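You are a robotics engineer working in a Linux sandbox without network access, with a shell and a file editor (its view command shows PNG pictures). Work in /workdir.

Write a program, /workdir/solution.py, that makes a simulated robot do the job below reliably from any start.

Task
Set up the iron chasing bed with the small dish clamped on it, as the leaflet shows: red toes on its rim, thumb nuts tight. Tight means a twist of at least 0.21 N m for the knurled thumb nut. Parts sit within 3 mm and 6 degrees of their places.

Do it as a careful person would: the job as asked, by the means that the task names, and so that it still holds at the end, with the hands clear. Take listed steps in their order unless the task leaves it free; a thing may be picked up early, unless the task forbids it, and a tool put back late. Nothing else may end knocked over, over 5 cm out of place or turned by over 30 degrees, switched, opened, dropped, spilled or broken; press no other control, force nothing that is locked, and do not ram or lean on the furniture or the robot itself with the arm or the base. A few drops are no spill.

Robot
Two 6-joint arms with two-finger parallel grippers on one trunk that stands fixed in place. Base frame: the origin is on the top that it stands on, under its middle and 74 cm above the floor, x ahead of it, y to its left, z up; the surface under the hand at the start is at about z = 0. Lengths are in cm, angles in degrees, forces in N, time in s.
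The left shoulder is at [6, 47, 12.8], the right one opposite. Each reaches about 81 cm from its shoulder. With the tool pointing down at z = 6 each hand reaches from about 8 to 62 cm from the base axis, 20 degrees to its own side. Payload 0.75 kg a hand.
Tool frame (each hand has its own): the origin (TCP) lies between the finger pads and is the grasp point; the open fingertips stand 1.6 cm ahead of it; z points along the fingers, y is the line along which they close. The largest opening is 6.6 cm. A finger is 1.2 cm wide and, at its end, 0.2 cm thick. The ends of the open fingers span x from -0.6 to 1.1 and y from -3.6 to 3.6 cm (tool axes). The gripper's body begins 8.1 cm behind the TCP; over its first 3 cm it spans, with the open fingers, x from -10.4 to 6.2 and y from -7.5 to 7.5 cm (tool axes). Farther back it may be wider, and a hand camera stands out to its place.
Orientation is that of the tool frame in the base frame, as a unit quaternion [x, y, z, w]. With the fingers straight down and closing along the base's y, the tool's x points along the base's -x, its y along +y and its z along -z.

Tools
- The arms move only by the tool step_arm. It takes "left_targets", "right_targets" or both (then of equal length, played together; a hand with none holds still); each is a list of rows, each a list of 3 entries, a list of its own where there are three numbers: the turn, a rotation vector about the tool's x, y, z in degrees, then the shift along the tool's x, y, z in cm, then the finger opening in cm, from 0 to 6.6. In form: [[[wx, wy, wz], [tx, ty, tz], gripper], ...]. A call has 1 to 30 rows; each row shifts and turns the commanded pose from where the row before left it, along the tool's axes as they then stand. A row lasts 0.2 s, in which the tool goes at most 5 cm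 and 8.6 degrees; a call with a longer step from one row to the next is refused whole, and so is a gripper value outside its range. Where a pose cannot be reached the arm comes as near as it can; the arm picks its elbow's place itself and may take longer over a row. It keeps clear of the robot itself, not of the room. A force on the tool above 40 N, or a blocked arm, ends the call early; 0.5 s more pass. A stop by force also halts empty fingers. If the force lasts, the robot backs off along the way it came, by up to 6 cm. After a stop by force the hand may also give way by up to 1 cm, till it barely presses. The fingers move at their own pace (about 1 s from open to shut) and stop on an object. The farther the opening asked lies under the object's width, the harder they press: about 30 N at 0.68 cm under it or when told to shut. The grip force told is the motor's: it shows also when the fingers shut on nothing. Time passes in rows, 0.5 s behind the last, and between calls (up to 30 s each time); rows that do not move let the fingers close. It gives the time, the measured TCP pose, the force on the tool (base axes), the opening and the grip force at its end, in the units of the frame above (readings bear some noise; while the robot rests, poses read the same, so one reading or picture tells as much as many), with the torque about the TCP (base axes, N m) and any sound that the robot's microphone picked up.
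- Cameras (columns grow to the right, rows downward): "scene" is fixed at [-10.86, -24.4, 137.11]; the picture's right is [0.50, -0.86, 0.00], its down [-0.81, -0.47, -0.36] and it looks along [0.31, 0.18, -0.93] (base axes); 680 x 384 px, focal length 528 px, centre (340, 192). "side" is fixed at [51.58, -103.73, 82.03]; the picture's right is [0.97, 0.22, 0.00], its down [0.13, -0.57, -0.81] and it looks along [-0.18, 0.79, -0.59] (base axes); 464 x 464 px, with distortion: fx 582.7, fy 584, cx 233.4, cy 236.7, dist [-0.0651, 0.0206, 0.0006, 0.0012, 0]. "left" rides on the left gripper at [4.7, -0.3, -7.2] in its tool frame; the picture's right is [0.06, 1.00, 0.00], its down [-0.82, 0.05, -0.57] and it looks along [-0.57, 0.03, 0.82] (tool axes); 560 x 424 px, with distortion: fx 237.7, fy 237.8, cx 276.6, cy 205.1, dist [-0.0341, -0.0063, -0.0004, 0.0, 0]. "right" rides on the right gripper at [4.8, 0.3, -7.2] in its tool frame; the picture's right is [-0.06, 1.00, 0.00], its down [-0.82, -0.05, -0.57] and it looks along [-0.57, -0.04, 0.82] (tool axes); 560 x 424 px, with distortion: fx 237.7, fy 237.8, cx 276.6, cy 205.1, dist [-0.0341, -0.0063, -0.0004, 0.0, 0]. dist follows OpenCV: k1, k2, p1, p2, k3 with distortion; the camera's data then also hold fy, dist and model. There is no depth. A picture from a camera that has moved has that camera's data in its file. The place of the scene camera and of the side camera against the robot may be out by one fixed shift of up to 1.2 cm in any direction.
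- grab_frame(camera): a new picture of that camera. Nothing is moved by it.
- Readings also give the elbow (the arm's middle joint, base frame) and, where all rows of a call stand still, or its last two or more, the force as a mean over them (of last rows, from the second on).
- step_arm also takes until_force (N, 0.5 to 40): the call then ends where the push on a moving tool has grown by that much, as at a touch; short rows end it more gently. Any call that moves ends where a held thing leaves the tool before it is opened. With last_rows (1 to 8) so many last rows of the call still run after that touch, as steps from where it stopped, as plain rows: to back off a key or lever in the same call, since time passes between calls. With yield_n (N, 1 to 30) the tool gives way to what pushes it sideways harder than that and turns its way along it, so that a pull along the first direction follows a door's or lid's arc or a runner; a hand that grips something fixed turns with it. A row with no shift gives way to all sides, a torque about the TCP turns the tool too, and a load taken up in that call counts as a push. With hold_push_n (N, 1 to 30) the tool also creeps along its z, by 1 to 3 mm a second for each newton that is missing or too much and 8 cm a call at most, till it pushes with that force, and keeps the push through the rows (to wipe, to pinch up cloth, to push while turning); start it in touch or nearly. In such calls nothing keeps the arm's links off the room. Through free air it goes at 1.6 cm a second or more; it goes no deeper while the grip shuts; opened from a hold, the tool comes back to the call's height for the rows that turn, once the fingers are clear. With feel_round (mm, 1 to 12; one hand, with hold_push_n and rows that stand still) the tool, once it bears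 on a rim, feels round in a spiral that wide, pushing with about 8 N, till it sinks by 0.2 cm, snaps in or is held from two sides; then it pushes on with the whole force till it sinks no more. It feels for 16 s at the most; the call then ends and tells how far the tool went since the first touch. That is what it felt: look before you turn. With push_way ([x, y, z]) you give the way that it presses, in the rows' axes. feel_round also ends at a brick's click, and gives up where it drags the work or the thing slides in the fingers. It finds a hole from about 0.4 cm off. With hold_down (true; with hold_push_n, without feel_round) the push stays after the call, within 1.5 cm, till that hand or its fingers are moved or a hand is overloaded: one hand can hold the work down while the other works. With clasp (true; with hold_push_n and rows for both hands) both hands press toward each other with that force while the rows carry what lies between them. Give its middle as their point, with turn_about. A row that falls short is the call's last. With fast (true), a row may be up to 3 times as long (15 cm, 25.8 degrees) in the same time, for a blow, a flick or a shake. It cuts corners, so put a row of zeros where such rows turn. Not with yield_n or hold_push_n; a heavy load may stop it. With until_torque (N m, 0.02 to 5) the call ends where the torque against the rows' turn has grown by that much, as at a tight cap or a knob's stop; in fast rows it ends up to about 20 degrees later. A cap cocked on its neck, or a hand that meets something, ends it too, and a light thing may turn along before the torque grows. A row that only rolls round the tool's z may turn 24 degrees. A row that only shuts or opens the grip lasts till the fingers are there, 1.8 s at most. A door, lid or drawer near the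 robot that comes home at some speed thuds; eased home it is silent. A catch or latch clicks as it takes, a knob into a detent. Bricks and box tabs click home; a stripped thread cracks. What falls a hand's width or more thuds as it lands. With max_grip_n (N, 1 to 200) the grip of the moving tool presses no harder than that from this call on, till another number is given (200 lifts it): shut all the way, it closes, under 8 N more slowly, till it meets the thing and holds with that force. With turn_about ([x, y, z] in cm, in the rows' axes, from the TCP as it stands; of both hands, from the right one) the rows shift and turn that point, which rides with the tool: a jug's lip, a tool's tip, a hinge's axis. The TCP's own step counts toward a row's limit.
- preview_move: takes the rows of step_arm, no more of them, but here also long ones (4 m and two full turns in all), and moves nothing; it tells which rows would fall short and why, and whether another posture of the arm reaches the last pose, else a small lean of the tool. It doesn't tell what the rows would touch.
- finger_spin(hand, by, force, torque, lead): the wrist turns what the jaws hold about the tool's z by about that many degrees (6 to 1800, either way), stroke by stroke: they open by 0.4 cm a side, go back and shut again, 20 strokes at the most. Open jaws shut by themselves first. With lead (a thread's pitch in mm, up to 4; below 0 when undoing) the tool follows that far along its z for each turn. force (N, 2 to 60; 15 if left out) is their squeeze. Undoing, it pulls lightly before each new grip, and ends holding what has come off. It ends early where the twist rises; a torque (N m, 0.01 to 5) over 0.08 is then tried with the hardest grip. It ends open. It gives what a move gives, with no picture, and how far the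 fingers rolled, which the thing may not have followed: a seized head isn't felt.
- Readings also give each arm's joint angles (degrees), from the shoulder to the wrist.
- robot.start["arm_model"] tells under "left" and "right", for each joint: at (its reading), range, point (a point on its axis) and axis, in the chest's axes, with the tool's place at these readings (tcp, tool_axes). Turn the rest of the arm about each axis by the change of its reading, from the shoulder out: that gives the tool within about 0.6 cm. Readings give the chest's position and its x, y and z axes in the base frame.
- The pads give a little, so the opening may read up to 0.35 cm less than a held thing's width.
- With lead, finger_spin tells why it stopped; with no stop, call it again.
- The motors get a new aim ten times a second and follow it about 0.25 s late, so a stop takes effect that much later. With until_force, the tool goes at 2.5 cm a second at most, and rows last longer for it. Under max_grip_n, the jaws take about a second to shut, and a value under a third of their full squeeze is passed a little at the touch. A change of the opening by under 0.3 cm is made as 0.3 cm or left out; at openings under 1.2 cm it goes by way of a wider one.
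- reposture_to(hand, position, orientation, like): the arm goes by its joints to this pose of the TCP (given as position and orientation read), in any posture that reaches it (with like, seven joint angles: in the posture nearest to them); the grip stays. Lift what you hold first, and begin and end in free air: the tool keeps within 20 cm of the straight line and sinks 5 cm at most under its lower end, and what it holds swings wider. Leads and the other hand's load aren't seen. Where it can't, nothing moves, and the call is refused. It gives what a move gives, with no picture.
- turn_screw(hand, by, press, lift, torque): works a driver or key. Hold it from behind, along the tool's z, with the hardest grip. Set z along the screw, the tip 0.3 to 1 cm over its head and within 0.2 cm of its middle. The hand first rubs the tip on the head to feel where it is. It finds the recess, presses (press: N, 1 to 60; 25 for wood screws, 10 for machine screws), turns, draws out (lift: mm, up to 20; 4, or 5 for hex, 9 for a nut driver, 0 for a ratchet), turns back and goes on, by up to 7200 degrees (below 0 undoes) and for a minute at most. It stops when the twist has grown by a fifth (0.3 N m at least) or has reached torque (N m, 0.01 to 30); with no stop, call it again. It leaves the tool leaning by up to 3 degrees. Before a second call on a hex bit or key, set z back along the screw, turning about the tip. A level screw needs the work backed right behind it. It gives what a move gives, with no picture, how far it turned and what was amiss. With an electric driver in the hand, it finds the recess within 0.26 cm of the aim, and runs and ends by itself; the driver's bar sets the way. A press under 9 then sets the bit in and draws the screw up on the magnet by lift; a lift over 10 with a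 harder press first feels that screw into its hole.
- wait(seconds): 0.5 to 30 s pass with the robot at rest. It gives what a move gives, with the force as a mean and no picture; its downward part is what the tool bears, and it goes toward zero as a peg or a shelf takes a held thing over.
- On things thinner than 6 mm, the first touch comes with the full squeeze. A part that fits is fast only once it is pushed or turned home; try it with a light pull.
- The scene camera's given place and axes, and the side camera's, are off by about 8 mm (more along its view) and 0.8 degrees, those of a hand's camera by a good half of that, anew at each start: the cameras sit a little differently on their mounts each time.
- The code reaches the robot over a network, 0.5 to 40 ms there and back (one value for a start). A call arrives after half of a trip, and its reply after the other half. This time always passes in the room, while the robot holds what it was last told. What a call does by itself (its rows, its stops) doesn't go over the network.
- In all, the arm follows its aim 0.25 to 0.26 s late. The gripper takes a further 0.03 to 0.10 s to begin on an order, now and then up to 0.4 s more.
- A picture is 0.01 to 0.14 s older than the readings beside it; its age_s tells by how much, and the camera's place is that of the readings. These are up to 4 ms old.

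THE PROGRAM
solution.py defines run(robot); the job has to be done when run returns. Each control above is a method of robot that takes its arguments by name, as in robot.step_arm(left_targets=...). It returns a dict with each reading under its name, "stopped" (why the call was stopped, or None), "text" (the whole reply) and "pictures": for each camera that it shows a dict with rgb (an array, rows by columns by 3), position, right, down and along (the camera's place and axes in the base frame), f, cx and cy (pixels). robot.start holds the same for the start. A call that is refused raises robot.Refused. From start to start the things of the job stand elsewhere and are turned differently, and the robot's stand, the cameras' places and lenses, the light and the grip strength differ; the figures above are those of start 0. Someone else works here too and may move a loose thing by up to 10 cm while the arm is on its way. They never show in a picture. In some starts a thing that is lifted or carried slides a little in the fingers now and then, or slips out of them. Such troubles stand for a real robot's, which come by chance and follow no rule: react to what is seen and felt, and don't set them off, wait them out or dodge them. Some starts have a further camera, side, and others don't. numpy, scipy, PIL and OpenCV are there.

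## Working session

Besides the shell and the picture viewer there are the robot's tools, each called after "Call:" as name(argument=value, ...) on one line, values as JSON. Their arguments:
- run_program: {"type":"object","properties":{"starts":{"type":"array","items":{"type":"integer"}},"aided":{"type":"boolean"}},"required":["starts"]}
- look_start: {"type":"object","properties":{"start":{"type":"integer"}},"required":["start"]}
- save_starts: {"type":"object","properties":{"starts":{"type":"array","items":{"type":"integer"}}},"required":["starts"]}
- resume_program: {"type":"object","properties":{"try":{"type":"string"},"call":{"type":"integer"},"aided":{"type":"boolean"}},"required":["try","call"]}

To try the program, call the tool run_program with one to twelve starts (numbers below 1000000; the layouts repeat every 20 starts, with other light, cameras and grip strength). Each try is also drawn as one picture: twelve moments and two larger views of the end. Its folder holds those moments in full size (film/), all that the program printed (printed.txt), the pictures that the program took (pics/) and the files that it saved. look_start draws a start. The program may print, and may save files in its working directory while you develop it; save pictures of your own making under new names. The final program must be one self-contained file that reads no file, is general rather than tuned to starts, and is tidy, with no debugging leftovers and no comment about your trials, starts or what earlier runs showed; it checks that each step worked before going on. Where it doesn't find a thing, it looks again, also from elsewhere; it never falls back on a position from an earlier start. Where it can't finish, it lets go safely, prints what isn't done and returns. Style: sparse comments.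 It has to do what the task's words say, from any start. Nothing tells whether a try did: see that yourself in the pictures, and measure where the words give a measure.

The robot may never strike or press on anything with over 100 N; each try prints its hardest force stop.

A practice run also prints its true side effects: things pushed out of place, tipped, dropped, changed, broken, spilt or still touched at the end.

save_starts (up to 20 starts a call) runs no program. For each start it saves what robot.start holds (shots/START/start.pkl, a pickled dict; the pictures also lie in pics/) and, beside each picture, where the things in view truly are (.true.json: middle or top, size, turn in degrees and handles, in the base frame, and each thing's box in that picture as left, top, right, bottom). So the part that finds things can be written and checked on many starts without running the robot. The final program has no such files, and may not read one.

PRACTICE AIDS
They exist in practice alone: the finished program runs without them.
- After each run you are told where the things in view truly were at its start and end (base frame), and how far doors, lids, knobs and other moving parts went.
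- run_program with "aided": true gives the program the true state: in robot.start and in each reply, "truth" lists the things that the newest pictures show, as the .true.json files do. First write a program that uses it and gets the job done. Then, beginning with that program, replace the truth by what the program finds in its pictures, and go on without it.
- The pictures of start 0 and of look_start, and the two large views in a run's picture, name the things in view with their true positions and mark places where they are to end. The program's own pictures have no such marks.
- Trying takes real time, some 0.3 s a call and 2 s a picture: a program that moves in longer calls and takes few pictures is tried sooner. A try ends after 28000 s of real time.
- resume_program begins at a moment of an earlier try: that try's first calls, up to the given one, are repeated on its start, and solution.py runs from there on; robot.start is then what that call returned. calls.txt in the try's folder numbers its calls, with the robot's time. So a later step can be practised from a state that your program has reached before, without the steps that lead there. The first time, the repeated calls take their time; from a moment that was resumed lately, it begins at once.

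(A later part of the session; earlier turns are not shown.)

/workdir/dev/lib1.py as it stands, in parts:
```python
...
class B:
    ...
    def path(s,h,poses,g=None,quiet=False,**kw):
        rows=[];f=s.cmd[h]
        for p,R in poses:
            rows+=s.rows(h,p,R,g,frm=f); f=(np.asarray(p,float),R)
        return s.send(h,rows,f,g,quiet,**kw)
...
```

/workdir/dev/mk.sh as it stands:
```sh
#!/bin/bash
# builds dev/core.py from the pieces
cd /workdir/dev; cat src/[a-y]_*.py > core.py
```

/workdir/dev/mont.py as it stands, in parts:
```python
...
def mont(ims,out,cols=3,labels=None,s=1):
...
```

```bash
cd /workdir; cat dev/src/h_job.py; cat dev/hook.py; cat /tmp/run2.py; cat dev/simdry.py; cat dev/dbg.py dev/mont.py
```

```text
# ---------------------------------------------------------------- the job

class Job:
    def __init__(self, robot):
        self.robot = robot
        self.left, self.right = self.arms = [Arm(robot, "left"), Arm(robot, "right")]
        self.room = Room(self.arms)

    def travel(self, arm, goal):
        for other in self.arms:
            if other is not arm:
                self.park(other)
        arm.follow(self.room.way(arm, goal), 2.5 if arm.load else 3.5)

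    def park(self, arm):
        rest = shift(arm.shoulder * [1, 0.88, 0] + [31, 0, 24]) @ DOWN
        if length(spot(arm.tool()) - spot(rest)) > 8:
            arm.follow(self.room.way(arm, rest))

    def look_at(self, arm, target, distances, earlier=()):
        """A picture of the target from a direction that differs from the earlier views'."""
        tools, cost = self.room.viewpoints(arm, target, distances)
        if not len(tools):
            raise Trouble(f"the {arm.side} camera cannot get a view of {np.round(target)}")
        rays = spot(tools @ arm.mount) - target
        cost = 0.5 * cost + abs(arm.solve(tools)[0] - arm.q).max(1) / 60 + (angle(rays, Z) / 30) ** 2
        for view in earlier:
            cost += (np.maximum(42 - angle(rays, spot(view.pose) - target), 0) / 10) ** 2
        self.travel(arm, tools[cost.argmin()])
        return arm.look()

    def calibration_views(self, arm, count):
        """Pictures of the bed from the postures that tell most about the arm's errors."""
        tools, cost = self.room.viewpoints(arm, spot(self.room.bed), (19, 24, 31))
        keep = (spot(tools)[:, 2] > 14) & (angle(spot(tools @ arm.mount) - spot(self.room.bed), Z) < 42)
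        tools, cost = tools[keep], cost[keep]
        q = arm.solve(tools)[0]
        moved = inv(tools)[:, None] @ arm.tool(q[:, None], arm.errors + np.diag(arm.SPREAD) * 0.01)
        slopes = np.concatenate([spot(moved) / 0.05, turn_of(moved) / 0.12], -1) / 0.01
        gains, known, chosen = slopes @ np.swapaxes(slopes, 1, 2), np.eye(len(arm.SPREAD)), []
        for _ in range(count):
            chosen.append(np.argmax(np.linalg.slogdet(known + gains)[1] - 0.12 * cost))
            known = known + gains[chosen[-1]]
            cost[chosen[-1]] += 99
        views = []
        while chosen:
            nearest = min(chosen, key=lambda i: abs(q[i] - arm.q).max())
            chosen.remove(nearest)
            self.travel(arm, tools[nearest])
            views.append(arm.look())
        return views

    def get_bearings(self):
        room, views = self.room, []
        for target in ([32, 8, 2], [28, -4, 2], [30, 22, 2], [44, 8, 2]):
            views.append(self.look_at(self.left, np.array(target, float), [33]))
            middle, contrast = find_bed(views[-1])
            if contrast > 0.18:
                break
        else:
            raise Trouble("the bed was not found")
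        room.bed = shift(middle)
        room.leaflet = shift((middle + 13 * X) * [1, 1, 0])
        for arm, count in ((self.left, 10), (self.right, 8)):
            views = self.calibration_views(arm, count)
            fit_mount(arm, views[:6])
            for view in views:
                view.update()
            room.bed, share = calibrate(arm, views, room.bed, arm is self.right)
            room.leaflet = shift(spot(room.bed) * [1, 1, 0] + [16, -4, 0])
            self.note("calibrated", arm, share)

    def note(self, *what):
        pass

    # ---- planning

    def free_places(self, arm, part):
        """Level spots, clear of everything, where this arm can leave the part for the left one."""
        room, r = self.room, part.shape.radius
        spots = grid(np.arange(9, 46, 1.5), np.arange(-14, 36, 1.5), [0.0])
        edge = BOARD.gap(apply(inv(room.board), spots)[:, None] * [1, 1, 0] + [0, 0, 0.5])[:, 0]
        inner = abs(apply(inv(room.board), spots)[:, :2]) + r + 1 < [15, 38]
        spots[:, 2] = BOARD_TOP * inner.all(1)
        gap = np.min([s.gap(apply(inv(pose), spots + Z * z)) for s, pose in room.solids(part) if s is not BOARD
                      for z in (0.5, 1.5)] + [np.full(len(spots), 99)], 0)
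        gap = np.min([length(spots[:, :2] - p.pose[:2, 3]) - p.shape.radius for p in room.parts if p is not part]
                     + [length(spots[:, :2] - pose[:2, 3]) - s.radius for s, pose in room.fixed + [(Bed.disc, room.bed)]]
                     + [Leaflet().gap(apply(inv(room.leaflet), spots))], 0) - r
        reach = [length(spots[:, :2] - a.shoulder[:2]) for a in (self.left, arm)]
        cost = ((np.maximum(6 - gap, 0) / 2) ** 2 + (np.maximum(abs(reach[0] - 40) - 12, 0) / 3) ** 2
                + (np.maximum(reach[1] - 52, 0) / 5) ** 2 + length(spots - spot(part.pose)) / 30)
        cost[(gap < 1.2) | ~(inner.all(1) | (edge > r + 2))] = np.inf
        places = []
        while len(places) < 4 and cost.min() < np.inf:
            places.append((spots[cost.argmin()], cost.min()))
            cost[length(spots - places[-1][0]) < 4] = np.inf
        return places

    def plan(self, arm, part, goal):
        """The cheapest way for this arm to take the part to its goal, or else a stage nearer to it."""
        room, kind = self.room, part.kind
        pose = part.pose if kind.keyed else upright(part.pose)
        picks = pairs(pose @ kind.turns, kind.grasps)
        widths = np.tile(kind.widths, len(kind.turns))
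        openings = [np.minimum(widths + margin, WIDE) for margin in (1.6, 0.7)]
        askew = (abs(picks[:, 2, 1] - np.tile(kind.grasps[:, 2, 1], len(kind.turns))) / 0.25) ** 2
        cost = np.array([room.cost(arm, picks, opening, part, backs=(0, 3.5)) + askew + 2 * i
                         for i, opening in enumerate(openings)]).reshape(-1, len(kind.grasps))
        best, pick_cost = cost.argmin(0), cost.min(0) + kind.costs

        def towards(goals, usable, extra, final):
            rows = np.flatnonzero(usable & (pick_cost < np.inf))
            if not len(rows):
                return np.inf, None
            drops = pairs(goals, kind.grasps[rows])
            total = room.cost(arm, drops, np.tile(np.minimum(kind.widths[rows] + 0.7, WIDE), len(goals)), part, backs=(0, 3))
            if final:
                total[~arm.solve(shift(Z * (ENTRY[kind] + 1.2)) @ drops)[1]] = np.inf
            total = total.reshape(len(goals), -1) + pick_cost[rows] + extra
            i, j = np.unravel_index(total.argmin(), total.shape)
            k = best[rows[j]] * len(kind.grasps) + rows[j]
            return total[i, j], Move(arm, part, inv(part.pose) @ picks[k % len(picks)], kind.widths[rows[j]],
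                                     np.ravel(openings)[k], kind.grasps[rows[j]], goals[i], final)

        pitch = angle(kind.grasps[:, :3, 2], -Z)
        yaws = about(Z, np.arange(0, 360, 15.0))
        options = [towards(goal @ (np.eye(4)[None] if kind.keyed else yaws), pitch < (11 if kind is NUT else 31),
                           0 if kind is not NUT else 0, True)]
        if options[0][0] > 6:
            for place, extra in self.free_places(arm, part):
                options.append(towards(shift(place - Z * kind.shape.bottom) @ yaws, pitch < 53, 8 + extra, False))
                if pose[2, 2] < -0.5 and not kind.keyed:
                    on_edge = shift(place + Z * kind.shape.radius) @ yaws @ about(Y, 90)
                    options.append(towards(pairs(on_edge, about(Z, [0, 180])), pitch > 120, 16 + extra, False))
        return min(options, key=lambda option: option[0])

    # ---- handling

    def pick(self, move):
        arm, part = move.arm, move.part
        arm.grip = move.opening
        self.travel(arm, part.pose @ move.pick @ shift(-3.5 * Z))
        self.check_place(arm, part)
        grasp = part.pose @ move.pick
        arm.slide(grasp @ shift(-0.8 * Z), 1.2)
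        arm.settle(grasp @ shift(-0.8 * Z), 0.12, 0.3, 3)
        arm.slide(grasp, 0.6)
        arm.settle(grasp, 0.12, 0.12, 2)
        before = inv(arm.tool()) @ grasp
        arm.set_grip(0)
        self.note("gripped", arm, move)
        if not -0.45 < arm.opening - move.width < 0.5:
            self.let_go(arm, move.opening)
            raise Trouble(f"the {part.kind.name} was not gripped")
        arm.load = part, shift(spot(before) * [1, 0, 1]) @ inv(move.grasp)
        move.held = arm.opening
        arm.slide(shift(2.5 * Z) @ arm.tool(), 0.8)

    def let_go(self, arm, opening):
        arm.set_grip(opening)
        arm.load = None
        for back in (4, 2.5, 1.5):
            if arm.solve(arm.tool() @ shift(-back * Z))[1]:
                return arm.slide(arm.tool() @ shift(-back * Z), 1.2, free=False)

    def check_hold(self, move):
        if move.arm.opening < move.held - 0.3:
            move.arm.load = None
            raise Trouble(f"the {move.part.kind.name} slipped from the fingers")

    def set_down(self, move):
        arm, part = move.arm, move.part
        self.travel(arm, shift(2.0 * Z) @ move.goal @ inv(arm.load[1]))
        self.check_hold(move)
        self.look_in_hand(move)
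        tool = move.goal @ inv(arm.load[1])
        arm.slide(shift(0.5 * Z) @ tool, 0.8)
        arm.slide(shift(-0.3 * Z) @ tool, 0.3, free=False)
        part.pose = arm.tool() @ arm.load[1]
        self.let_go(arm, min(move.width + 1.0, WIDE))


class Move:
    """pick and grasp are the tool's pose on the part as it lies and as it is to lie at the goal."""

    def __init__(self, arm, part, pick, width, opening, grasp, goal, final):
        self.arm, self.part, self.pick, self.width, self.opening = arm, part, pick, width, float(opening)
        self.grasp, self.goal, self.final, self.held = grasp, goal, final, width


# How far above its seat a part first meets what it goes over.
ENTRY = {STAKE: 1.2, RING: 1.6, PILLAR: STUD_HEIGHT, DISH: 2.0, FINGER: STUD_HEIGHT - 3.6, NUT: STUD_HEIGHT - 4.5}


def seats(bed):
    """The steps of the leaflet in order: each kind of part and its pose on the bed."""
    studs = bed @ about(Z, [0, 120, 240]) @ shift(STUD_RADIUS * X)
    return ([(STAKE, bed @ shift(0.8 * Z)), (RING, bed @ shift(0.8 * Z))] + [(PILLAR, s @ shift(1.8 * Z)) for s in studs]
            + [(DISH, bed @ shift(2.6 * Z))] + [(FINGER, s @ about(Z, 180) @ shift([-STUD_HOLE, 0, 4.05])) for s in studs]
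            + [(NUT, s @ shift(5.35 * Z)) for s in studs])


# ================================================================ dev hook
import pickle,time,os,sys,traceback
np.set_printoptions(precision=2,suppress=True,linewidth=190)
NAMES={'stake':STAKE,'ring':RING,'pillar':PILLAR,'dish':DISH,'finger':FINGER,'nut':NUT}
class Spy:
    def __init__(s,r): s.r=r; s.start=r.start; s.Refused=r.Refused; s.n=0; s.pics=[]; s.truth=r.start.get('truth'); s.tag=''; s.arms={}
    def __getattr__(s,name):
        def call(**kw):
            s.n+=1; out=getattr(s.r,name)(**kw)
            if name=='grab_frame':
                c=kw['camera']; a=s.arms.get(c)
                if out.get('truth'): s.truth=out['truth']
                p=dict(out['pictures'][c]); p['rgb']=cv2.imencode('.png',p['rgb'])[1]
                s.pics.append(dict(n=s.n,tag=s.tag,cam=c,pic=p,truth=out.get('truth'),reply={k:v for k,v in a.reply.items() if k not in('truth','pictures','arm_model')} if a else None,
                    load=(a.load[0].kind.name,a.load[1]) if a and a.load else None,meta=dict(getattr(s,'meta',{}))))
            elif 'text' in out:
                extra=[l for l in out['text'].split('\n') if l and not l.startswith(('left_','right_','clock','chest','left joints','right joints'))]
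                if extra or out['stopped']: print('   #',s.n,name,out['stopped'],extra)
            return out
        return call
def state(job):
    r=job.room
    return dict(arms=[{k:v for k,v in a.__dict__.items() if k not in('robot','load')} for a in job.arms],bed=r.bed,board=r.board,leaflet=r.leaflet,
        parts=[(p.kind.name,p.pose,p.placed) for p in r.parts],n=job.robot.n,tb=getattr(job,'tb',None))
def restore(job,st):
    for a,d in zip(job.arms,st['arms']): a.__dict__.update(d)
    r=job.room; r.bed,r.board,r.leaflet=st['bed'],st['board'],st['leaflet']; job.tb=st['tb']; job.robot.n=st['n']
    r.parts=[]
    for n,pose,placed in st['parts']:
        p=Part([k for k in KINDS if k.name==n][0],pose); p.placed=placed; r.parts.append(p)
def refit(sh,vs,T,reaches,sig=[.5]*3+[8]*3,others=None):
    cams=inv(np.array([v.pose for v in vs]))
    x,s,am,cov=fit(sh,vs,lambda x:cams@(T@nudge(x))[:,None],np.zeros(6),sig,reaches,others); return T@nudge(x),s,am
class Aided(Job):
    def __init__(s,robot):
        Job.__init__(s,robot); robot.arms={a.side:a for a in s.arms}; s.states={}
    def mark(s,name):
        s.states[name]=pickle.loads(pickle.dumps(state(s))); print(f'== {name} call {s.robot.n} cpu {time.process_time():.0f}')
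    def save(s):
        pickle.dump(dict(pics=s.robot.pics,states=s.states,start={k:v for k,v in s.robot.start.items()}),open('log.pkl','wb'))
    def note(s,what,*a):
        if what=='calibrated': print(what,a[0].side,round(a[1],2),a[0].errors,spot(s.room.bed),turn_of(s.room.bed)[2].round(2))
        elif what=='gripped':
            arm,m=a; e=inv(m.part.pose@m.pick)@arm.tool(); print(f'  gripped {m.part.kind.name} op {arm.opening} F {arm.reply[arm.side+"_finger_force"]} err {spot(e)} {turn_of(e)}')
        else: print('  ',what,*a)
    def world(s,t):
        "truth item -> pose in my frame (tilt direction unknown)"
        c,yaw=s.tb; d=(turn_of(s.room.bed)[2]-(yaw+90)+60)%120-60
        return shift(spot(s.room.bed)*[1,1,0])@about(Z,d)@shift(np.array(t['centre'])-c*[1,1,0])@about(Z,t['yaw'])
    def truths(s,kind): return [t for t in s.robot.truth if NAMES.get(t['name'].split()[-1]) is kind]
    def oracle(s):
        s.robot.grab_frame(camera='scene'); T=s.robot.truth
        b=[t for t in T if 'bed' in t['name']][0]; s.tb=(np.array(b['centre']),b['yaw'])
        s.room.board=s.world([t for t in T if 'board' in t['name']][0])@about(Z,90)@shift(-.5*Z)
        s.room.parts=[p for p in s.room.parts if p.placed]
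        for k in KINDS:
            for t in s.truths(k):
                P=s.world(t)@about(X,t['tilt'])
                if not any(p.kind is k and length(spot(p.pose)-spot(P))<1 for p in s.room.parts): s.room.parts.append(Part(k,P))
    def nearest(s,part):
        return min(s.truths(part.kind),key=lambda t:length(spot(s.world(t))-spot(part.pose)))
    def inspect(s,arm,part):
        s.robot.tag='inspect '+part.kind.name; vs=[]
        for i in range(2):
            vs.append(s.look_at(arm,spot(part.pose),[15+part.shape.radius*(1.5 if part.shape.radius>4 else 0)],vs))
        t=s.nearest(part); P=s.world(t)
        if length(spot(P)-spot(part.pose))>2.5: part.pose=P; print('  moved'); return s.inspect(arm,part)
        H=[shift(spot(P))@about(radial(a),t['tilt'])@shift(-spot(P))@P@about(Z,f) for a in(range(0,360,15) if 2<t['tilt']<178 else[0]) for f in((0,180) if part.kind is FINGER else(0,))]
        if t['tilt']>=178: H=[P@about(X,180)]
        part.pose,sc,am=max([refit(part.shape,vs,T,(8,6,4,2,2),[.25]*3+[5]*3) for T in H],key=lambda r:r[1]); part.views=vs
        print(f'  seen {part.kind.name} by {arm.side} at {spot(part.pose)} d {spot(part.pose)-spot(P)} tilt {angle(part.pose[:3,2],Z):.1f}/{t["tilt"]} sc {sc:.2f}')
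    def check_place(s,arm,part):
        s.robot.tag='pregrasp '+part.kind.name; v=arm.look()
        T,sc,am=refit(part.shape,[v],part.pose,(5,3,2,2),[.15,.15,.15,1,1,1])
        t=s.nearest(part); print(f'  pregrasp d {spot(T)-spot(part.pose)} sc {sc:.2f} am {am:.0f} truth d {spot(T)-spot(s.world(t))}')
        if length(spot(s.world(t))-spot(part.pose))>1: part.pose=s.world(t); raise Trouble('moved')
        part.pose=T
    def look_in_hand(s,move):
        arm,part=move.arm,move.part; s.robot.tag='held '+part.kind.name; v=arm.look(); H=arm.load[1]; G=shift(spot(H))
        x,sc,am,cov=fit(part.shape,[v],lambda x:(inv(arm.mount)@G@nudge(x)@inv(G)@H)[:,None],np.zeros(6),[.15,.1,.1,2,4,2],(6,4,2,2))
        H2=G@nudge(x)@inv(G)@H; part.pose=arm.tool()@H2; t=s.nearest(part)
        print(f'  in hand d {x} sc {sc:.2f} am {am:.0f} op {arm.opening} truth d {spot(part.pose)-spot(s.world(t))} tilt {angle(part.pose[:3,2],Z):.1f}/{t["tilt"]}')
        arm.load=part,H2
        return v
    def arm_for(s,part): return s.left if length(spot(part.pose)-s.left.shoulder)<59 or part.pose[1,3]>0 else s.right
    def fetch(s,kind,goal):
        part=min([p for p in s.room.parts if p.kind is kind and not p.placed],key=lambda p:length(spot(p.pose)-spot(goal)))
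        for _ in range(5):
            try:
                arm=s.arm_for(part); arm.grip=WIDE; s.inspect(arm,part); t=time.process_time(); c,m=s.plan(arm,part,goal)
                if c==np.inf: raise RuntimeError('no plan')
                P=part.pose@m.pick; D=m.goal@m.grasp
                print(f'  plan {arm.side} cost {c:.1f} final {m.final} open {m.opening} tilt {angle(P[:3,2],-Z):.0f}->{angle(D[:3,2],-Z):.0f} to {spot(m.goal)} q {arm.solve(P)[0].round()} {arm.solve(D)[0].round()} {time.process_time()-t:.1f}s')
                s.pick(m)
                if m.final: return m
                s.set_down(m)
            except Trouble as e: print('  TROUBLE',e)
        raise RuntimeError('fetch')
def guarded(f):
    def run(robot):
        job=Aided(Spy(robot))
        try: f(job)
        except Exception: traceback.print_exc(file=sys.stdout)
        job.save()
    return run

def try_insert(s,m,off,lift=True):
    arm=m.arm; tool=shift([*off,0])@m.goal@inv(arm.load[1]); E=ENTRY[m.part.kind]
    arm.slide(shift((E+.3)*Z)@tool,.6); arm.settle(shift((E+.3)*Z)@tool,.03,.12)
    e0=spot(arm.tool())-spot(shift(E*Z)@tool)
    arm.slide(shift((E-.6)*Z)@tool,.25,free=False); e1=spot(arm.tool())-spot(shift(E*Z)@tool)
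    print(f'  off {off} before {e0} after {e1} F {arm.reply[arm.side+"_force"]}')
    if lift: arm.slide(shift((E+.6)*Z)@tool,.6,free=False)
@guarded
def run(s):
    s.get_bearings(); s.mark('calibrated'); s.park(s.right); s.park(s.left); s.oracle(); s.mark('oracle')
    for kind,goal in [seats(s.room.bed)[i] for i in(3,0)]:
        m=s.fetch(kind,goal); arm=m.arm; E=ENTRY[kind]
        s.travel(arm,shift((E+1.2)*Z)@m.goal@inv(arm.load[1])); v=s.look_in_hand(m)
        x,sh,am,cov=fit(Bed(),[v],lambda x:(inv(v.pose)@s.room.bed@nudge(x))[:,None],np.zeros(6),[.15]*3+[.2]*3,(4,3,2,2),[(m.part.shape,m.part.pose)])
        d=spot(s.room.bed@nudge(x)@inv(s.room.bed)@m.goal)-spot(m.goal); print('  bed',x,sh,am,d); m.goal=shift(d)@m.goal
        for off in([0,0],[.1,0],[-.1,0],[0,.1],[0,-.1],[.2,0],[-.2,0],[0,.2],[0,-.2],[.3,0],[-.3,0]): try_insert(s,m,off)
        s.look_in_hand(m); try_insert(s,m,[0,0],False)
        tool=m.goal@inv(arm.load[1]); arm.slide(shift(.3*Z)@tool,.5,free=False); print(spot(arm.tool())-spot(tool)); arm.slide(shift(-.3*Z)@tool,.3,free=False); print(spot(arm.tool())-spot(tool))
        m.part.pose=m.goal; m.part.placed=True; s.let_go(arm,m.width+1); s.robot.tag='placed'; arm.look(); t=s.nearest(m.part); print('  placed',spot(s.world(t))-spot(goal),t['tilt'])
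        s.mark(kind.name)
    s.park(arm)
"dry run: perfect robot, black pictures, for catching bugs in planning"
import sys,types,pickle,json,glob,numpy as np
sys.path.insert(0,'/workdir'); import solution as S
from solution import *
class Dry:
    class Refused(Exception): pass
    def __init__(s,n):
        s.start=pickle.load(open(f'/workdir/shots/{n}/start.pkl','rb')); T={}
        for f in glob.glob(f'/workdir/shots/{n}/pics/*.true.json'):
            j=json.load(open(f))
            for t in (j if isinstance(j,list) else j.get('things',j)): T[t['name'],tuple(t['centre'])]=t
        s.truth=s.start['truth']=list(T.values()); s.arms={h:Arm(s,h) for h in('left','right')}; s.op=dict(left=6.6,right=6.6); s.rows=0
    def reply(s):
        r=dict(stopped=None,text='',truth=s.truth)
        for h,a in s.arms.items(): r.update({h+'_position':spot(a.aim),h+'_orientation':Rotation.from_matrix(a.aim[:3,:3]).as_quat(),h+'_opening':s.op[h],h+'_force':[0,0,0],h+'_finger_force':0})
        return r
    def step_arm(s,**kw):
        for h,a in s.arms.items():
            for w,t,g in kw.get(h+'_targets',[]):
                assert length(np.array(t))<=5 and length(np.array(w))<=8.6; a.aim=a.aim@frame(w,t); s.op[h]=g if g>0 else getattr(s,'width',2.); s.rows+=1
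        return s.reply()
    def grab_frame(s,camera):
        p=dict(s.start['pictures'][camera])
        if camera in s.arms:
            a=s.arms[camera]; C=a.aim@a.told_mount; p.update(position=spot(C),right=C[:3,0],down=C[:3,1],along=C[:3,2],rgb=p['rgb']*0)
        return dict(pictures={camera:p},truth=s.truth)
def setup(n):
    d=Dry(n); s=Aided(Spy(d))
    for a in s.arms: a.band[:]=0; a.doubt[:]=0
    b=[t for t in d.truth if 'bed' in t['name']][0]; s.room.bed=shift([*b['centre'][:2],2.6])@about(Z,(b['yaw']+90+60)%120-60)
    s.room.leaflet=shift(spot(s.room.bed)*[1,1,0]+[16,-4,0]); return d,s
if __name__=='__main__':
    d,s=setup(int(sys.argv[1])); t=time.time()
    s.look_at(s.left,np.array([32,8,2.]),[33])
    for a in s.arms:
        for v in s.calibration_views(a,10): print(v.q.round(),spot(a.tool(v.q)))
    print(time.time()-t,d.rows,s.robot.n)
    s.oracle()
    for kind,goal in seats(s.room.bed):
        d.width=kind.widths[0]; part=min([p for p in s.room.parts if p.kind is kind and not p.placed],key=lambda p:length(spot(p.pose)-spot(goal)))
        for _ in range(4):
            arm=s.arm_for(part); t=time.time(); c,m=s.plan(arm,part,goal)
            if c==np.inf: print('NO PLAN',kind.name,spot(part.pose)); break
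            P=part.pose@m.pick; D=m.goal@m.grasp
            print(f'{kind.name} {spot(part.pose)} {arm.side} cost {c:.1f} final {m.final} open {m.opening} tilt {angle(P[:3,2],-Z):.0f}->{angle(D[:3,2],-Z):.0f} to {spot(m.goal)} q {arm.solve(P)[0].round()} {arm.solve(D)[0].round()} {time.time()-t:.1f}s')
            part.pose=m.goal
            if m.final: break
        part.placed=True; part.pose=goal
import sys; sys.path.insert(0,'/workdir/dev')
import pickle,time,types
from core import *
from mont import mont
np.set_printoptions(precision=2,suppress=True,linewidth=190)
def fake(start):
    r=types.SimpleNamespace(); r.start=start; return r
def overlay(v,items,s=3,box=None,pad=25):
    im=cv2.resize(np.clip(v.image,0,255).astype(np.uint8),None,fx=s,fy=s,interpolation=cv2.INTER_CUBIC); allp=[]
    for shape,T in items:
        e,uv,n,sp=v.outline(shape,T); ok=v.shows(uv)|isinstance(shape,Jaws); allp.append(uv[ok])
        for (a,b),k in zip(uv,ok):
            if k: cv2.circle(im,(int(round((a+.5)*s-.5)),int(round((b+.5)*s-.5))),1 if s>2 else 0,(0,255,0),-1)
    if box:
        p=np.vstack(allp); c=(p.min(0)+p.max(0))/2 if len(p) else v.c
        im=cv2.getRectSubPix(im,(box,box),tuple(float(round(a)) for a in c*s))
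    return im
import sys,pickle,numpy as np,cv2
def mont(ims,out,cols=3,labels=None,s=1):
    h,w=max(i.shape[0] for i in ims),max(i.shape[1] for i in ims)
    rows=(len(ims)+cols-1)//cols
    W=np.zeros((rows*h,cols*w,3),np.uint8)
    for j,i in enumerate(ims):
        i=np.ascontiguousarray(i).copy()
        if i.ndim==2: i=np.dstack([i]*3)
        if labels: cv2.putText(i,str(labels[j]),(4,14),0,0.5,(0,255,255),1)
        W[(j//cols)*h:(j//cols)*h+i.shape[0],(j%cols)*w:(j%cols)*w+i.shape[1]]=i
    if s!=1: W=cv2.resize(W,None,fx=s,fy=s,interpolation=cv2.INTER_CUBIC if s>1 else cv2.INTER_AREA)
    cv2.imwrite(out,W[...,::-1])
```

View /workdir/start0/pics/000_scene.png

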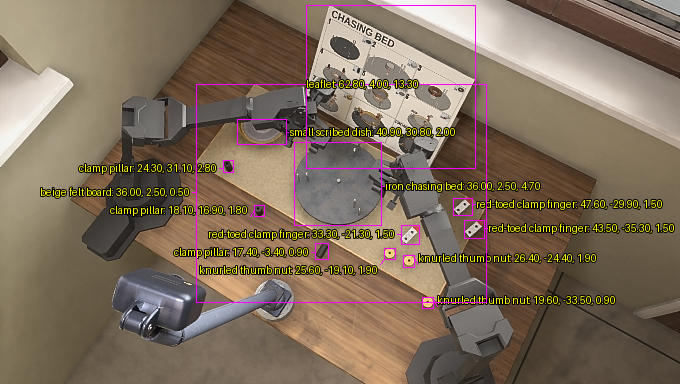

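```bash
cd /workdir; sed -i "s/s.tag=''; s.arms={}/s.tag=''; s.arms={}; s.meta={}/; s/meta=dict(getattr(s,'meta',{}))/meta=dict(s.meta)/" dev/hook.py; cp /tmp/run2.py dev/run2.py; dev/mk.sh; cat dev/core.py dev/hook.py dev/run2.py > solution.py; time python3 dev/simdry.py 0
```

```text
[-44.  55.  23. -24. 105. -84.] [38.42  4.58 18.04]
[-78.  49.  28.  24. 111. -45.] [23.75  0.49 21.63]
[-34.   5. 100. -43.  58. -42.] [31.52 15.73 20.52]
[-54.  44.  41.   0.  96.  32.] [36.13  5.9  17.99]
[-34.  51.  24. -24. 112.  45.] [43.15 13.11 21.37]
[-77.   6.  98.  42.  58.  43.] [25.76 11.13 20.95]
[-32.  54.  20. -27. 103. 139.] [46.7  10.48 20.99]
[-85.  22.  79.  42.  66. 159.] [22.17  1.8  20.61]
[ -80.   52.   25.   27.  102. -141.] [23.98 -4.12 20.71]
[ -28.   22.   79.  -42.   66. -161.] [41.45 14.61 21.04]
[ 37.  35.  53.  27.  90. -23.] [ 38.76 -10.65  20.97]
[ 51.  59.  14.  13. 108.  -4.] [37.2  -2.19 17.64]
[ 80.  35.  54. -27.  90.  23.] [23.44 -1.4  21.17]
[39. 13. 92. 42. 57. 45.] [ 32.2  -10.87  20.62]
[ 78.  13.  90. -42.  58. -46.] [26.12 -6.71 20.9 ]
[  56.   48.   34.    1.   86. -123.] [37.71 -0.1  18.09]
[  34.   43.   44.   32.   83. -151.] [45.11 -8.33 20.42]
[  85.   29.   68.  -41.   67. -164.] [22.22  2.51 20.71]
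[ 77.  58.  24. -27.  94. 138.] [27.61  6.15 15.47]
[ 33.  29.  68.  41.  67. 165.] [42.09 -9.42 21.  ]
0.39218759536743164 463 47
stake [ 36.2 -28.8   1.8] right cost 1.0 final True open 6.0 tilt 3->3 to [36.   2.5  3.4] q [ 31.  20. 107.  -0.  49.   1.] [59. 62. 32.  0. 83. -1.] 0.5s
ring [ 44.5 -18.    1.8] right cost 10.0 final False open 3.8000000000000003 tilt 0->0 to [13.5  7.   0.8] q [33. 42. 71.  0. 67.  3.] [79. 56. 48. -0. 76.  4.] 0.6s
ring [13.5  7.   0.8] left cost 8.4 final False open 3.8000000000000003 tilt 0->0 to [13.5  7.   0.8] q [-75.  31.  92.  -0.  57.   0.] [-75.  31.  92.  -0.  57.   0.] 0.7s
ring [13.5  7.   0.8] left cost 8.4 final False open 3.8000000000000003 tilt 0->0 to [13.5  7.   0.8] q [-75.  31.  92.  -0.  57.   0.] [-75.  31.  92.  -0.  57.   0.] 0.7s
ring [13.5  7.   0.8] left cost 8.4 final False open 3.8000000000000003 tilt 0->0 to [13.5  7.   0.8] q [-75.  31.  92.  -0.  57.   0.] [-75.  31.  92.  -0.  57.   0.] 0.7s
pillar [17.4 -3.4  0.9] left cost 29.3 final False open 3.6 tilt 38->53 to [13.5  4.   1.8] q [-64.  63.  44. -33.  91. 120.] [-92.  24. 124. 120.  29.  35.] 0.3s
pillar [13.5  4.   1.8] left cost 0.4 final True open 3.6 tilt 10->10 to [44.5  2.5  4.4] q [-81.  30.  93.   1.  47.  -6.] [-50.  58.  39.   4.  74. -21.] 0.7s
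pillar [18.1 16.9  1.8] left cost 0.0 final True open 3.6 tilt 0->0 to [31.75  9.86  4.4 ] q [-68.  18. 111.  -0.  51.   7.] [-55.  36.  78.  -0.  67.   5.] 1.0s
pillar [24.3 31.1  2.8] left cost 0.2 final True open 3.6 tilt 6->6 to [31.75 -4.86  4.4 ] q [-41.  -1. 131.  -1.  44.   5.] [-62.  60.  34.  -4.  81.  43.] 0.9s
dish [40.9 30.8  2. ] left cost 1.0 final True open 2.2 tilt 12->12 to [36.   2.5  5.2] q [ -8.  23. 105. -15.  51.   1.] [-44.  51.  52. -12.  78.   3.] 0.6s
clamp finger [ 33.3 -21.3   1.5] right cost 6.5 final True open 3.6 tilt 30->30 to [45.05  2.5   6.65] q [ 59.  23. 112. -43.  45. -75.] [  60.   63.   30.  -27.   73. -115.] 1.5s
clamp finger [ 47.6 -29.9   1.5] right cost 6.6 final True open 3.6 tilt 30->30 to [31.48 10.34  6.65] q [ 33.  29. 101. -41.  37. -98.] [ 58.  63.  30.  27.  74. 113.] 1.3s
clamp finger [ 43.5 -35.3   1.5] right cost 1.4 final True open 3.6 tilt 0->0 to [31.47 -5.34  6.65] q [  17.   28.   95.    0.   56. -143.] [59. 40. 66.  0. 74. -1.] 0.1s
thumb nut [ 25.6 -19.1   1.9] right cost 8.6 final False open 4.38 tilt 0->0 to [16.5  -3.5   0.85] q [ 55.  20. 108.   0.  52.  -5.] [76. 38. 82. -0. 60.  1.] 1.0s
thumb nut [16.5  -3.5   0.85] left cost 0.2 final True open 4.38 tilt 6->6 to [44.5   2.5   7.95] q [-78.  46.  68.   0.  60.  -4.] [-49.  61.  26.   0.  87.  -4.] 0.4s
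thumb nut [ 26.4 -24.4   1.9] right cost 8.8 final False open 4.38 tilt 0->0 to [16.5  -3.5   0.85] q [ 48.  14. 116.   0.  50.   3.] [76. 38. 82. -0. 60.  1.] 1.0s
thumb nut [16.5  -3.5   0.85] left cost 0.0 final True open 4.38 tilt 0->0 to [31.75  9.86  7.95] q [-78.  50.  60.  -0.  70.  -3.] [-55.  33.  75.  -0.  72.   5.] 0.4s
thumb nut [ 19.6 -33.5   0.9] right cost 0.2 final True open 4.38 tilt 6->6 to [31.75 -4.86  7.95] q [ 40.  -1. 136.   5.  50.  37.] [59. 46. 53. -0. 87. -1.] 0.3s
real	0m13.729s
user	0m26.219s
sys	0m0.061s
```

Call:
run_program(starts=[0,4], aided=true)

```text
start 0: the program ran to its end; ended at 112 s after 47 calls; force stops 0; side effects: none; picture: runs/007_start0/film.png
truly, at the start (base frame, cm): iron chasing bed middle [36.0, 2.5, 4.7], turned -90.0 degrees; round steel stake middle [36.2, -28.8, 1.8], turned -45.0 degrees; wooden backing ring middle [44.5, -18.0, 1.8], turned -90.0 degrees; small scribed dish middle [40.9, 30.8, 2.0], turned -119.0 degrees; clamp pillar middle [18.1, 16.9, 1.8], turned -146.0 degrees; red-toed clamp finger middle [47.6, -29.9, 1.5], turned 161.0 degrees; clamp pillar middle [17.4, -3.4, 0.9], turned 91.0 degrees; red-toed clamp finger middle [43.5, -35.3, 1.5], turned 160.0 degrees; clamp pillar middle [24.3, 31.1, 2.8], turned 25.0 degrees; red-toed clamp finger middle [33.3, -21.3, 1.5], turned 165.0 degrees; knurled thumb nut middle [25.6, -19.1, 1.9], turned 165.0 degrees; knurled thumb nut middle [19.6, -33.5, 0.9], turned 129.0 degrees; knurled thumb nut middle [26.4, -24.4, 1.9], turned 82.0 degrees; beige felt board middle [36.0, 2.5, 0.5], turned -90.0 degrees; leaflet middle [62.8, 4.0, 13.3], turned -91.0 degrees
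truly, at the end (base frame, cm): iron chasing bed middle [36.0, 2.5, 4.7], turned -90.0 degrees; round steel stake middle [36.2, -28.8, 1.8], turned -45.0 degrees; wooden backing ring middle [44.5, -18.0, 1.8], turned -90.0 degrees; small scribed dish middle [40.9, 30.8, 2.0], turned -119.0 degrees; clamp pillar middle [18.1, 16.9, 1.8], turned -146.0 degrees; red-toed clamp finger middle [47.6, -29.9, 1.5], turned 161.0 degrees; clamp pillar middle [17.4, -3.4, 0.9], turned 91.0 degrees; red-toed clamp finger middle [43.5, -35.3, 1.5], turned 160.0 degrees; clamp pillar middle [24.3, 31.1, 2.8], turned 25.0 degrees; red-toed clamp finger middle [33.3, -21.3, 1.5], turned 165.0 degrees; knurled thumb nut middle [25.6, -19.1, 1.9], turned 165.0 degrees; knurled thumb nut middle [19.6, -33.5, 0.9], turned 129.0 degrees; knurled thumb nut middle [26.4, -24.4, 1.9], turned 82.0 degrees
calibrated left 0.57 [-0.23  0.23 -0.15  2.46  1.34  2.42 -0.   -0.07 -0.09  0.06 -0.18  0.13 -0.06 -0.09  0.2  -0.41] [36.01  2.82  2.6 ] 0.58
calibrated right 0.57 [ 0.05  0.28 -0.01  1.02 -0.83 -2.22  0.11  0.04  0.01  0.14 -0.16  0.11 -0.02 -0.06 -0.07 -0.38] [36.01  2.82  2.6 ] 0.58
== calibrated call 45 cpu 3
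Traceback (most recent call last):
  File "solution.py", line 1043, in run
    try: f(job)
         ~^^^^^
  File "solution.py", line 1057, in run
    s.get_bearings(); s.mark('calibrated'); s.park(s.right); s.park(s.left); s.oracle(); s.mark('oracle')
                                                                             ~~~~~~~~^^
  File "solution.py", line 995, in oracle
    s.room.board=s.world([t for t in T if 'board' in t['name']][0])@about(Z,90)@shift(-.5*Z)
                         ~~~~~~~~~~~~~~~~~~~~~~~~~~~~~~~~~~~~~~^^^
IndexError: list index out of range

start 4: the program ran to its end; ended at 500 s after 291 calls; force stops 0; side effects: none; picture: runs/007_start4/film.png
truly, at the start (base frame, cm): iron chasing bed middle [36.0, 7.5, 4.7], turned -88.0 degrees; round steel stake middle [34.8, -9.0, 1.8], turned 82.0 degrees; wooden backing ring middle [45.1, -12.8, 1.8], turned -88.0 degrees; small scribed dish middle [41.7, 37.5, 2.0], turned -72.0 degrees; clamp pillar middle [19.5, 4.3, 1.8], turned 140.0 degrees; red-toed clamp finger middle [35.1, -25.0, 1.5], turned 11.0 degrees; clamp pillar middle [20.1, 41.8, 2.8], turned -63.0 degrees; red-toed clamp finger middle [46.0, -22.3, 1.5], turned -162.0 degrees; clamp pillar middle [21.0, 23.5, 2.8], turned 132.0 degrees; red-toed clamp finger middle [39.2, -29.3, 1.5], turned 17.0 degrees; knurled thumb nut middle [27.1, -30.7, 1.9], turned -8.0 degrees; knurled thumb nut middle [26.0, -12.3, 1.9], turned -73.0 degrees; knurled thumb nut middle [17.1, -20.7, 0.9], turned -108.0 degrees; beige felt board middle [36.0, 7.5, 0.5], turned -88.0 degrees; leaflet middle [64.7, 3.8, 13.3], turned -90.0 degrees
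truly, at the end (base frame, cm): iron chasing bed middle [36.0, 7.5, 4.7], turned -88.0 degrees; round steel stake middle [36.0, 7.5, 3.6], turned 95.0 degrees; wooden backing ring middle [45.1, -12.8, 1.8], turned -88.0 degrees; small scribed dish middle [41.7, 37.5, 2.0], turned -72.0 degrees; clamp pillar middle [19.5, 4.3, 1.8], turned 140.0 degrees; red-toed clamp finger middle [35.1, -25.0, 1.5], turned 11.0 degrees; clamp pillar middle [20.1, 41.8, 2.8], turned -63.0 degrees; red-toed clamp finger middle [46.0, -22.3, 1.5], turned -162.0 degrees; clamp pillar middle [31.5, 14.6, 4.6], turned 140.0 degrees; red-toed clamp finger middle [39.2, -29.3, 1.5], turned 17.0 degrees; knurled thumb nut middle [27.1, -30.7, 1.9], turned -8.0 degrees; knurled thumb nut middle [26.0, -12.3, 1.9], turned -73.0 degrees; knurled thumb nut middle [17.1, -20.7, 0.9], turned -108.0 degrees; beige felt board middle [36.0, 7.5, 0.5], turned -88.0 degrees
05 -0.18 -0.1 ] F [2.1, -3.1, 9.4]
  off [0, 0.2] before [-0.04 -0.04  0.29] after [ 0.04 -0.2  -0.59] F [4.9, -5.0, 1.2]
  off [0, -0.2] before [0.01 0.01 0.22] after [ 0.    0.05 -0.53] F [1.8, -0.4, -1.5]
  off [0.3, 0] before [ 0.01 -0.01  0.38] after [-0.13  0.01 -0.52] F [-2.2, 1.2, -2.3]
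  off [-0.3, 0] before [-0.    0.02  0.27] after [ 0.31 -0.02 -0.46] F [0.8, -0.8, -1.4]
  in hand d [ 0.02  0.   -0.04 -0.23  1.58 -0.  ] sc 0.72 am 33 op 1.93 truth d [ 0.1   0.03 -0.01] tilt 1.6/1
  off [0, 0] before [ 0.1  -0.06  0.38] after [ 0.03 -0.05 -0.52] F [2.7, -2.8, -0.7]
[ 0.1  -0.07  0.42]
[ 0.11 -0.06  0.14]
  placed [ 0.   -0.11  0.2 ] 0
== pillar call 161 cpu 5
  moved
  seen stake by right at [ 31.27 -14.08   1.77] d [ 0.11 -0.02 -0.03] tilt 1.5/0 sc 0.64
  plan right cost 2.1 final True open 6.0 tilt 16->15 to [35.77  7.52  3.4 ] q [ 52.  24. 104.  -0.  38.   7.] [59. 62. 32.  5. 72. -5.] 0.4s
  pregrasp d [ 0.   -0.04  0.02] sc 0.58 am 61 truth d [ 0.11 -0.06 -0.01]
  gripped stake op 4.34 F 32.4 err [0.06 0.05 0.02] [-0.27  0.13  0.08]
  in hand d [-0.02  0.02  0.05 -0.25 -0.01  0.07] sc 0.41 am 48 op 4.34 truth d [ 0.04 -0.09  0.02] tilt 0.5/1
  bed [ 0.01 -0.01  0.05  0.03  0.01  0.  ] 0.5640891137745458 48.0 [ 0.01 -0.01  0.05]
  off [0, 0] before [ 0.01 -0.03  0.39] after [-0.03  0.01 -0.38] F [-2.1, -3.3, -3.2]
  off [0.1, 0] before [0.01 0.   0.21] after [-0.04  0.06 -0.53] F [-0.2, -0.3, -2.8]
  off [-0.1, 0] before [ 0.05 -0.04  0.38] after [ 0.14  0.03 -0.67] F [1.3, 0.3, -2.7]
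  off [0, 0.1] before [-0.01 -0.02  0.2 ] after [ 0.02 -0.05 -0.87] F [7.9, 13.8, 2.7]
  off [0, -0.1] before [-0.01  0.01  0.34] after [ 0.02  0.05 -0.73] F [0.6, 0.5, -3.0]
  off [0.2, 0] before [-0.    0.01  0.26] after [-0.18 -0.09 -0.79] F [-3.8, -5.7, -4.4]
  off [-0.2, 0] before [ 0.01 -0.02  0.32] after [ 0.21  0.03 -0.3 ] F [2.2, 2.9, -1.5]
  off [0, 0.2] before [-0.01 -0.01  0.16] after [0.13 0.23 0.05] F [3.1, 7.1, -0.5]
  off [0, -0.2] before [-0.06 -0.12  0.18] after [-0.01  0.08 -0.73] F [8.0, 13.8, -2.2]
  off [0.3, 0] before [-0.03  0.02  0.32] after [-0.01  0.11 -0.15] F [4.8, 8.2, 0.5]
  off [-0.3, 0] before [-0.05 -0.07  0.14] after [ 0.28  0.02 -0.18] F [1.3, 0.5, -3.2]
  in hand d [-0.03  0.03 -0.02 -0.8   4.92  0.24] sc 0.30 am 44 op 4.27 truth d [0.07 0.02 0.08] tilt 5.5/12
  off [0, 0] before [-0.01  0.02  0.18] after [-0.01  0.03 -0.6 ] F [5.5, 8.2, -1.6]
[0.01 0.04 0.42]
[0.   0.06 0.31]
  placed [0.  0.  0.2] 0
== stake call 290 cpu 7
```

```bash
cd /workdir; cat runs/007_start4/printed.txt | head -40
```

```text
calibrated left 0.55 [-0.16  0.54  0.18  0.63  0.25 -2.33  0.   -0.06 -0.18 -0.02 -0.81  0.15  0.06 -0.19  0.22 -0.32] [35.77  7.52  2.6 ] 1.7
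calibrated right 0.59 [ 1.15  0.96 -0.32 -4.19 -1.02  3.7  -0.72  0.34 -0.22  0.21 -0.61  0.14  0.01 -0.1  -0.03 -0.3 ] [35.77  7.52  2.6 ] 1.7
== calibrated call 43 cpu 3
== oracle call 46 cpu 3
  seen pillar by left at [20.82 23.54  2.73] d [-0.04 -0.06 -0.07] tilt 0.1/0 sc 0.74
  plan left cost 0.0 final True open 3.6 tilt 0->0 to [31.31 14.75  4.4 ] q [-57.   9. 120.  -1.  51.  -5.] [-52.  29.  88.  -1.  63.  -6.] 0.8s
  pregrasp d [-0.03  0.03  0.04] sc 0.75 am 50 truth d [-0.07 -0.03 -0.03]
  gripped pillar op 1.93 F 33.4 err [-0.06  0.05 -0.03] [-0.27  0.03  0.01]
  in hand d [-0.02 -0.   -0.07 -0.34 -0.29 -0.  ] sc 0.70 am 33 op 1.93 truth d [0.01 0.06 0.01] tilt 0.4/0
  bed [ 0.02  0.02  0.1   0.03 -0.09  0.09] 0.5833448751783751 72.53914051019336 [0.   0.01 0.1 ]
  off [0, 0] before [ 0.07 -0.09  0.37] after [ 0.07  0.09 -0.58] F [0.9, -2.2, 0.1]
  off [0.1, 0] before [-0.02 -0.01  0.28] after [ 0.01  0.08 -0.49] F [0.9, -0.8, -0.6]
  off [-0.1, 0] before [-0.01 -0.02  0.33] after [ 0.08  0.08 -0.31] F [-1.6, 1.4, -4.0]
  off [0, 0.1] before [0.06 0.03 0.38] after [ 0.03 -0.03 -0.56] F [1.6, -3.2, -1.4]
  off [0, -0.1] before [0.02 0.02 0.34] after [ 0.03  0.04 -0.67] F [-1.3, 1.1, -3.1]
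  off [0.2, 0] before [-0.02  0.02  0.24] after [-0.05 -0.05 -0.64] F [1.3, -0.6, -1.5]
  off [-0.2, 0] before [-0.05  0.07  0.36] after [ 0.05 -0.18 -0.1 ] F [2.1, -3.1, 9.4]
  off [0, 0.2] before [-0.04 -0.04  0.29] after [ 0.04 -0.2  -0.59] F [4.9, -5.0, 1.2]
  off [0, -0.2] before [0.01 0.01 0.22] after [ 0.    0.05 -0.53] F [1.8, -0.4, -1.5]
  off [0.3, 0] before [ 0.01 -0.01  0.38] after [-0.13  0.01 -0.52] F [-2.2, 1.2, -2.3]
  off [-0.3, 0] before [-0.    0.02  0.27] after [ 0.31 -0.02 -0.46] F [0.8, -0.8, -1.4]
  in hand d [ 0.02  0.   -0.04 -0.23  1.58 -0.  ] sc 0.72 am 33 op 1.93 truth d [ 0.1   0.03 -0.01] tilt 1.6/1
  off [0, 0] before [ 0.1  -0.06  0.38] after [ 0.03 -0.05 -0.52] F [2.7, -2.8, -0.7]
[ 0.1  -0.07  0.42]
[ 0.11 -0.06  0.14]
  placed [ 0.   -0.11  0.2 ] 0
== pillar call 161 cpu 5
  moved
  seen stake by right at [ 31.27 -14.08   1.77] d [ 0.11 -0.02 -0.03] tilt 1.5/0 sc 0.64
  plan right cost 2.1 final True open 6.0 tilt 16->15 to [35.77  7.52  3.4 ] q [ 52.  24. 104.  -0.  38.   7.] [59. 62. 32.  5. 72. -5.] 0.4s
  pregrasp d [ 0.   -0.04  0.02] sc 0.58 am 61 truth d [ 0.11 -0.06 -0.01]
  gripped stake op 4.34 F 32.4 err [0.06 0.05 0.02] [-0.27  0.13  0.08]
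  in hand d [-0.02  0.02  0.05 -0.25 -0.01  0.07] sc 0.41 am 48 op 4.34 truth d [ 0.04 -0.09  0.02] tilt 0.5/1
  bed [ 0.01 -0.01  0.05  0.03  0.01  0.  ] 0.5640891137745458 48.0 [ 0.01 -0.01  0.05]
  off [0, 0] before [ 0.01 -0.03  0.39] after [-0.03  0.01 -0.38] F [-2.1, -3.3, -3.2]
  off [0.1, 0] before [0.01 0.   0.21] after [-0.04  0.06 -0.53] F [-0.2, -0.3, -2.8]
  off [-0.1, 0] before [ 0.05 -0.04  0.38] after [ 0.14  0.03 -0.67] F [1.3, 0.3, -2.7]
  off [0, 0.1] before [-0.01 -0.02  0.2 ] after [ 0.02 -0.05 -0.87] F [7.9, 13.8, 2.7]
  off [0, -0.1] before [-0.01  0.01  0.34] after [ 0.02  0.05 -0.73] F [0.6, 0.5, -3.0]
  off [0.2, 0] before [-0.    0.01  0.26] after [-0.18 -0.09 -0.79] F [-3.8, -5.7, -4.4]
```

View /workdir/runs/007_start4/film.png

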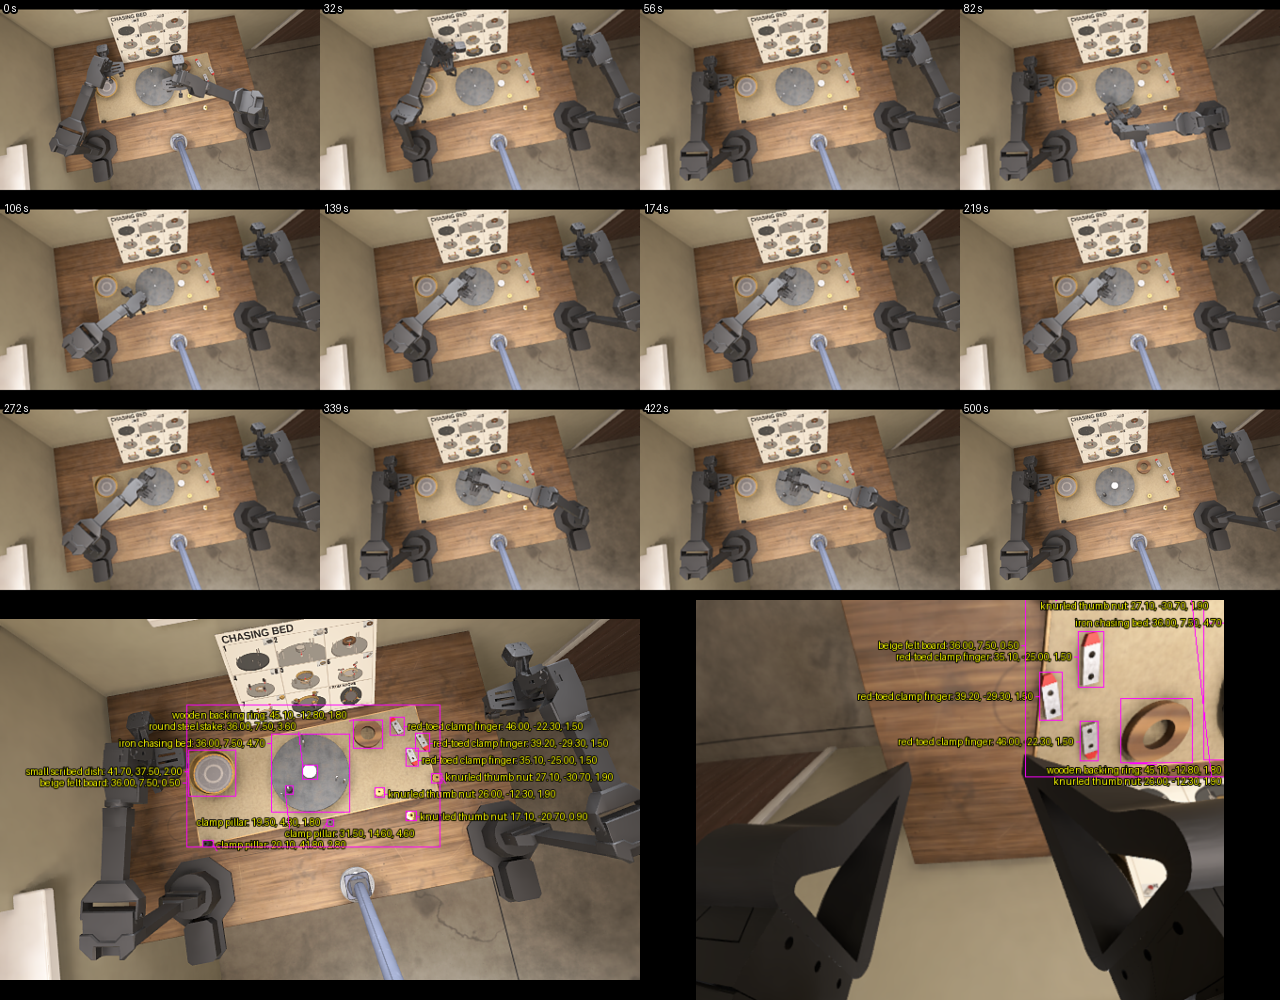

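```bash
cd /workdir; cat > dev/showlog.py <<'E'
import sys,pickle,cv2,numpy as np
sys.path.insert(0,'/workdir/dev'); from mont import mont
L=pickle.load(open(sys.argv[1]+'/log.pkl','rb')); P=L['pics']
if len(sys.argv)==2:
    for i,p in enumerate(P): print(i,p['n'],p['cam'],p['tag'])
else:
    idx=[]
    for a in sys.argv[2].split(','):
        idx+=list(range(int(a.split('-')[0]),int(a.split('-')[-1])+1))
    s=float(sys.argv[4]) if len(sys.argv)>4 else 1
    mont([cv2.imdecode(P[i]['pic']['rgb'],1) for i in idx],'/tmp/m.png',int(sys.argv[3]) if len(sys.argv)>3 else 3,[f"{i} {P[i]['tag']}" for i in idx],s)
E
python3 dev/showlog.py runs/007_start4 | tail -20; python3 dev/showlog.py runs/007_start4 21-25,29-34 3 0.9
```

```text
14 34 right 
15 36 right 
16 38 right 
17 40 right 
18 43 right 
19 46 scene 
20 48 left inspect pillar
21 50 left inspect pillar
22 52 left pregrasp pillar
23 58 left held pillar
24 146 left held pillar
25 161 left placed
26 164 right inspect stake
27 166 right inspect stake
28 168 right inspect stake
29 170 right inspect stake
30 172 right pregrasp stake
31 178 right held stake
32 275 right held stake
33 290 right placedTraceback (most recent call last):
  File "/workdir/dev/showlog.py", line 11, in <module>
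    mont([cv2.imdecode(P[i]['pic']['rgb'],1) for i in idx],'/tmp/m.png',int(sys.argv[3]) if len(sys.argv)>3 else 3,[f"{i} {P[i]['tag']}" for i in idx],s)
                       ~^^^
IndexError: list index out of range
```

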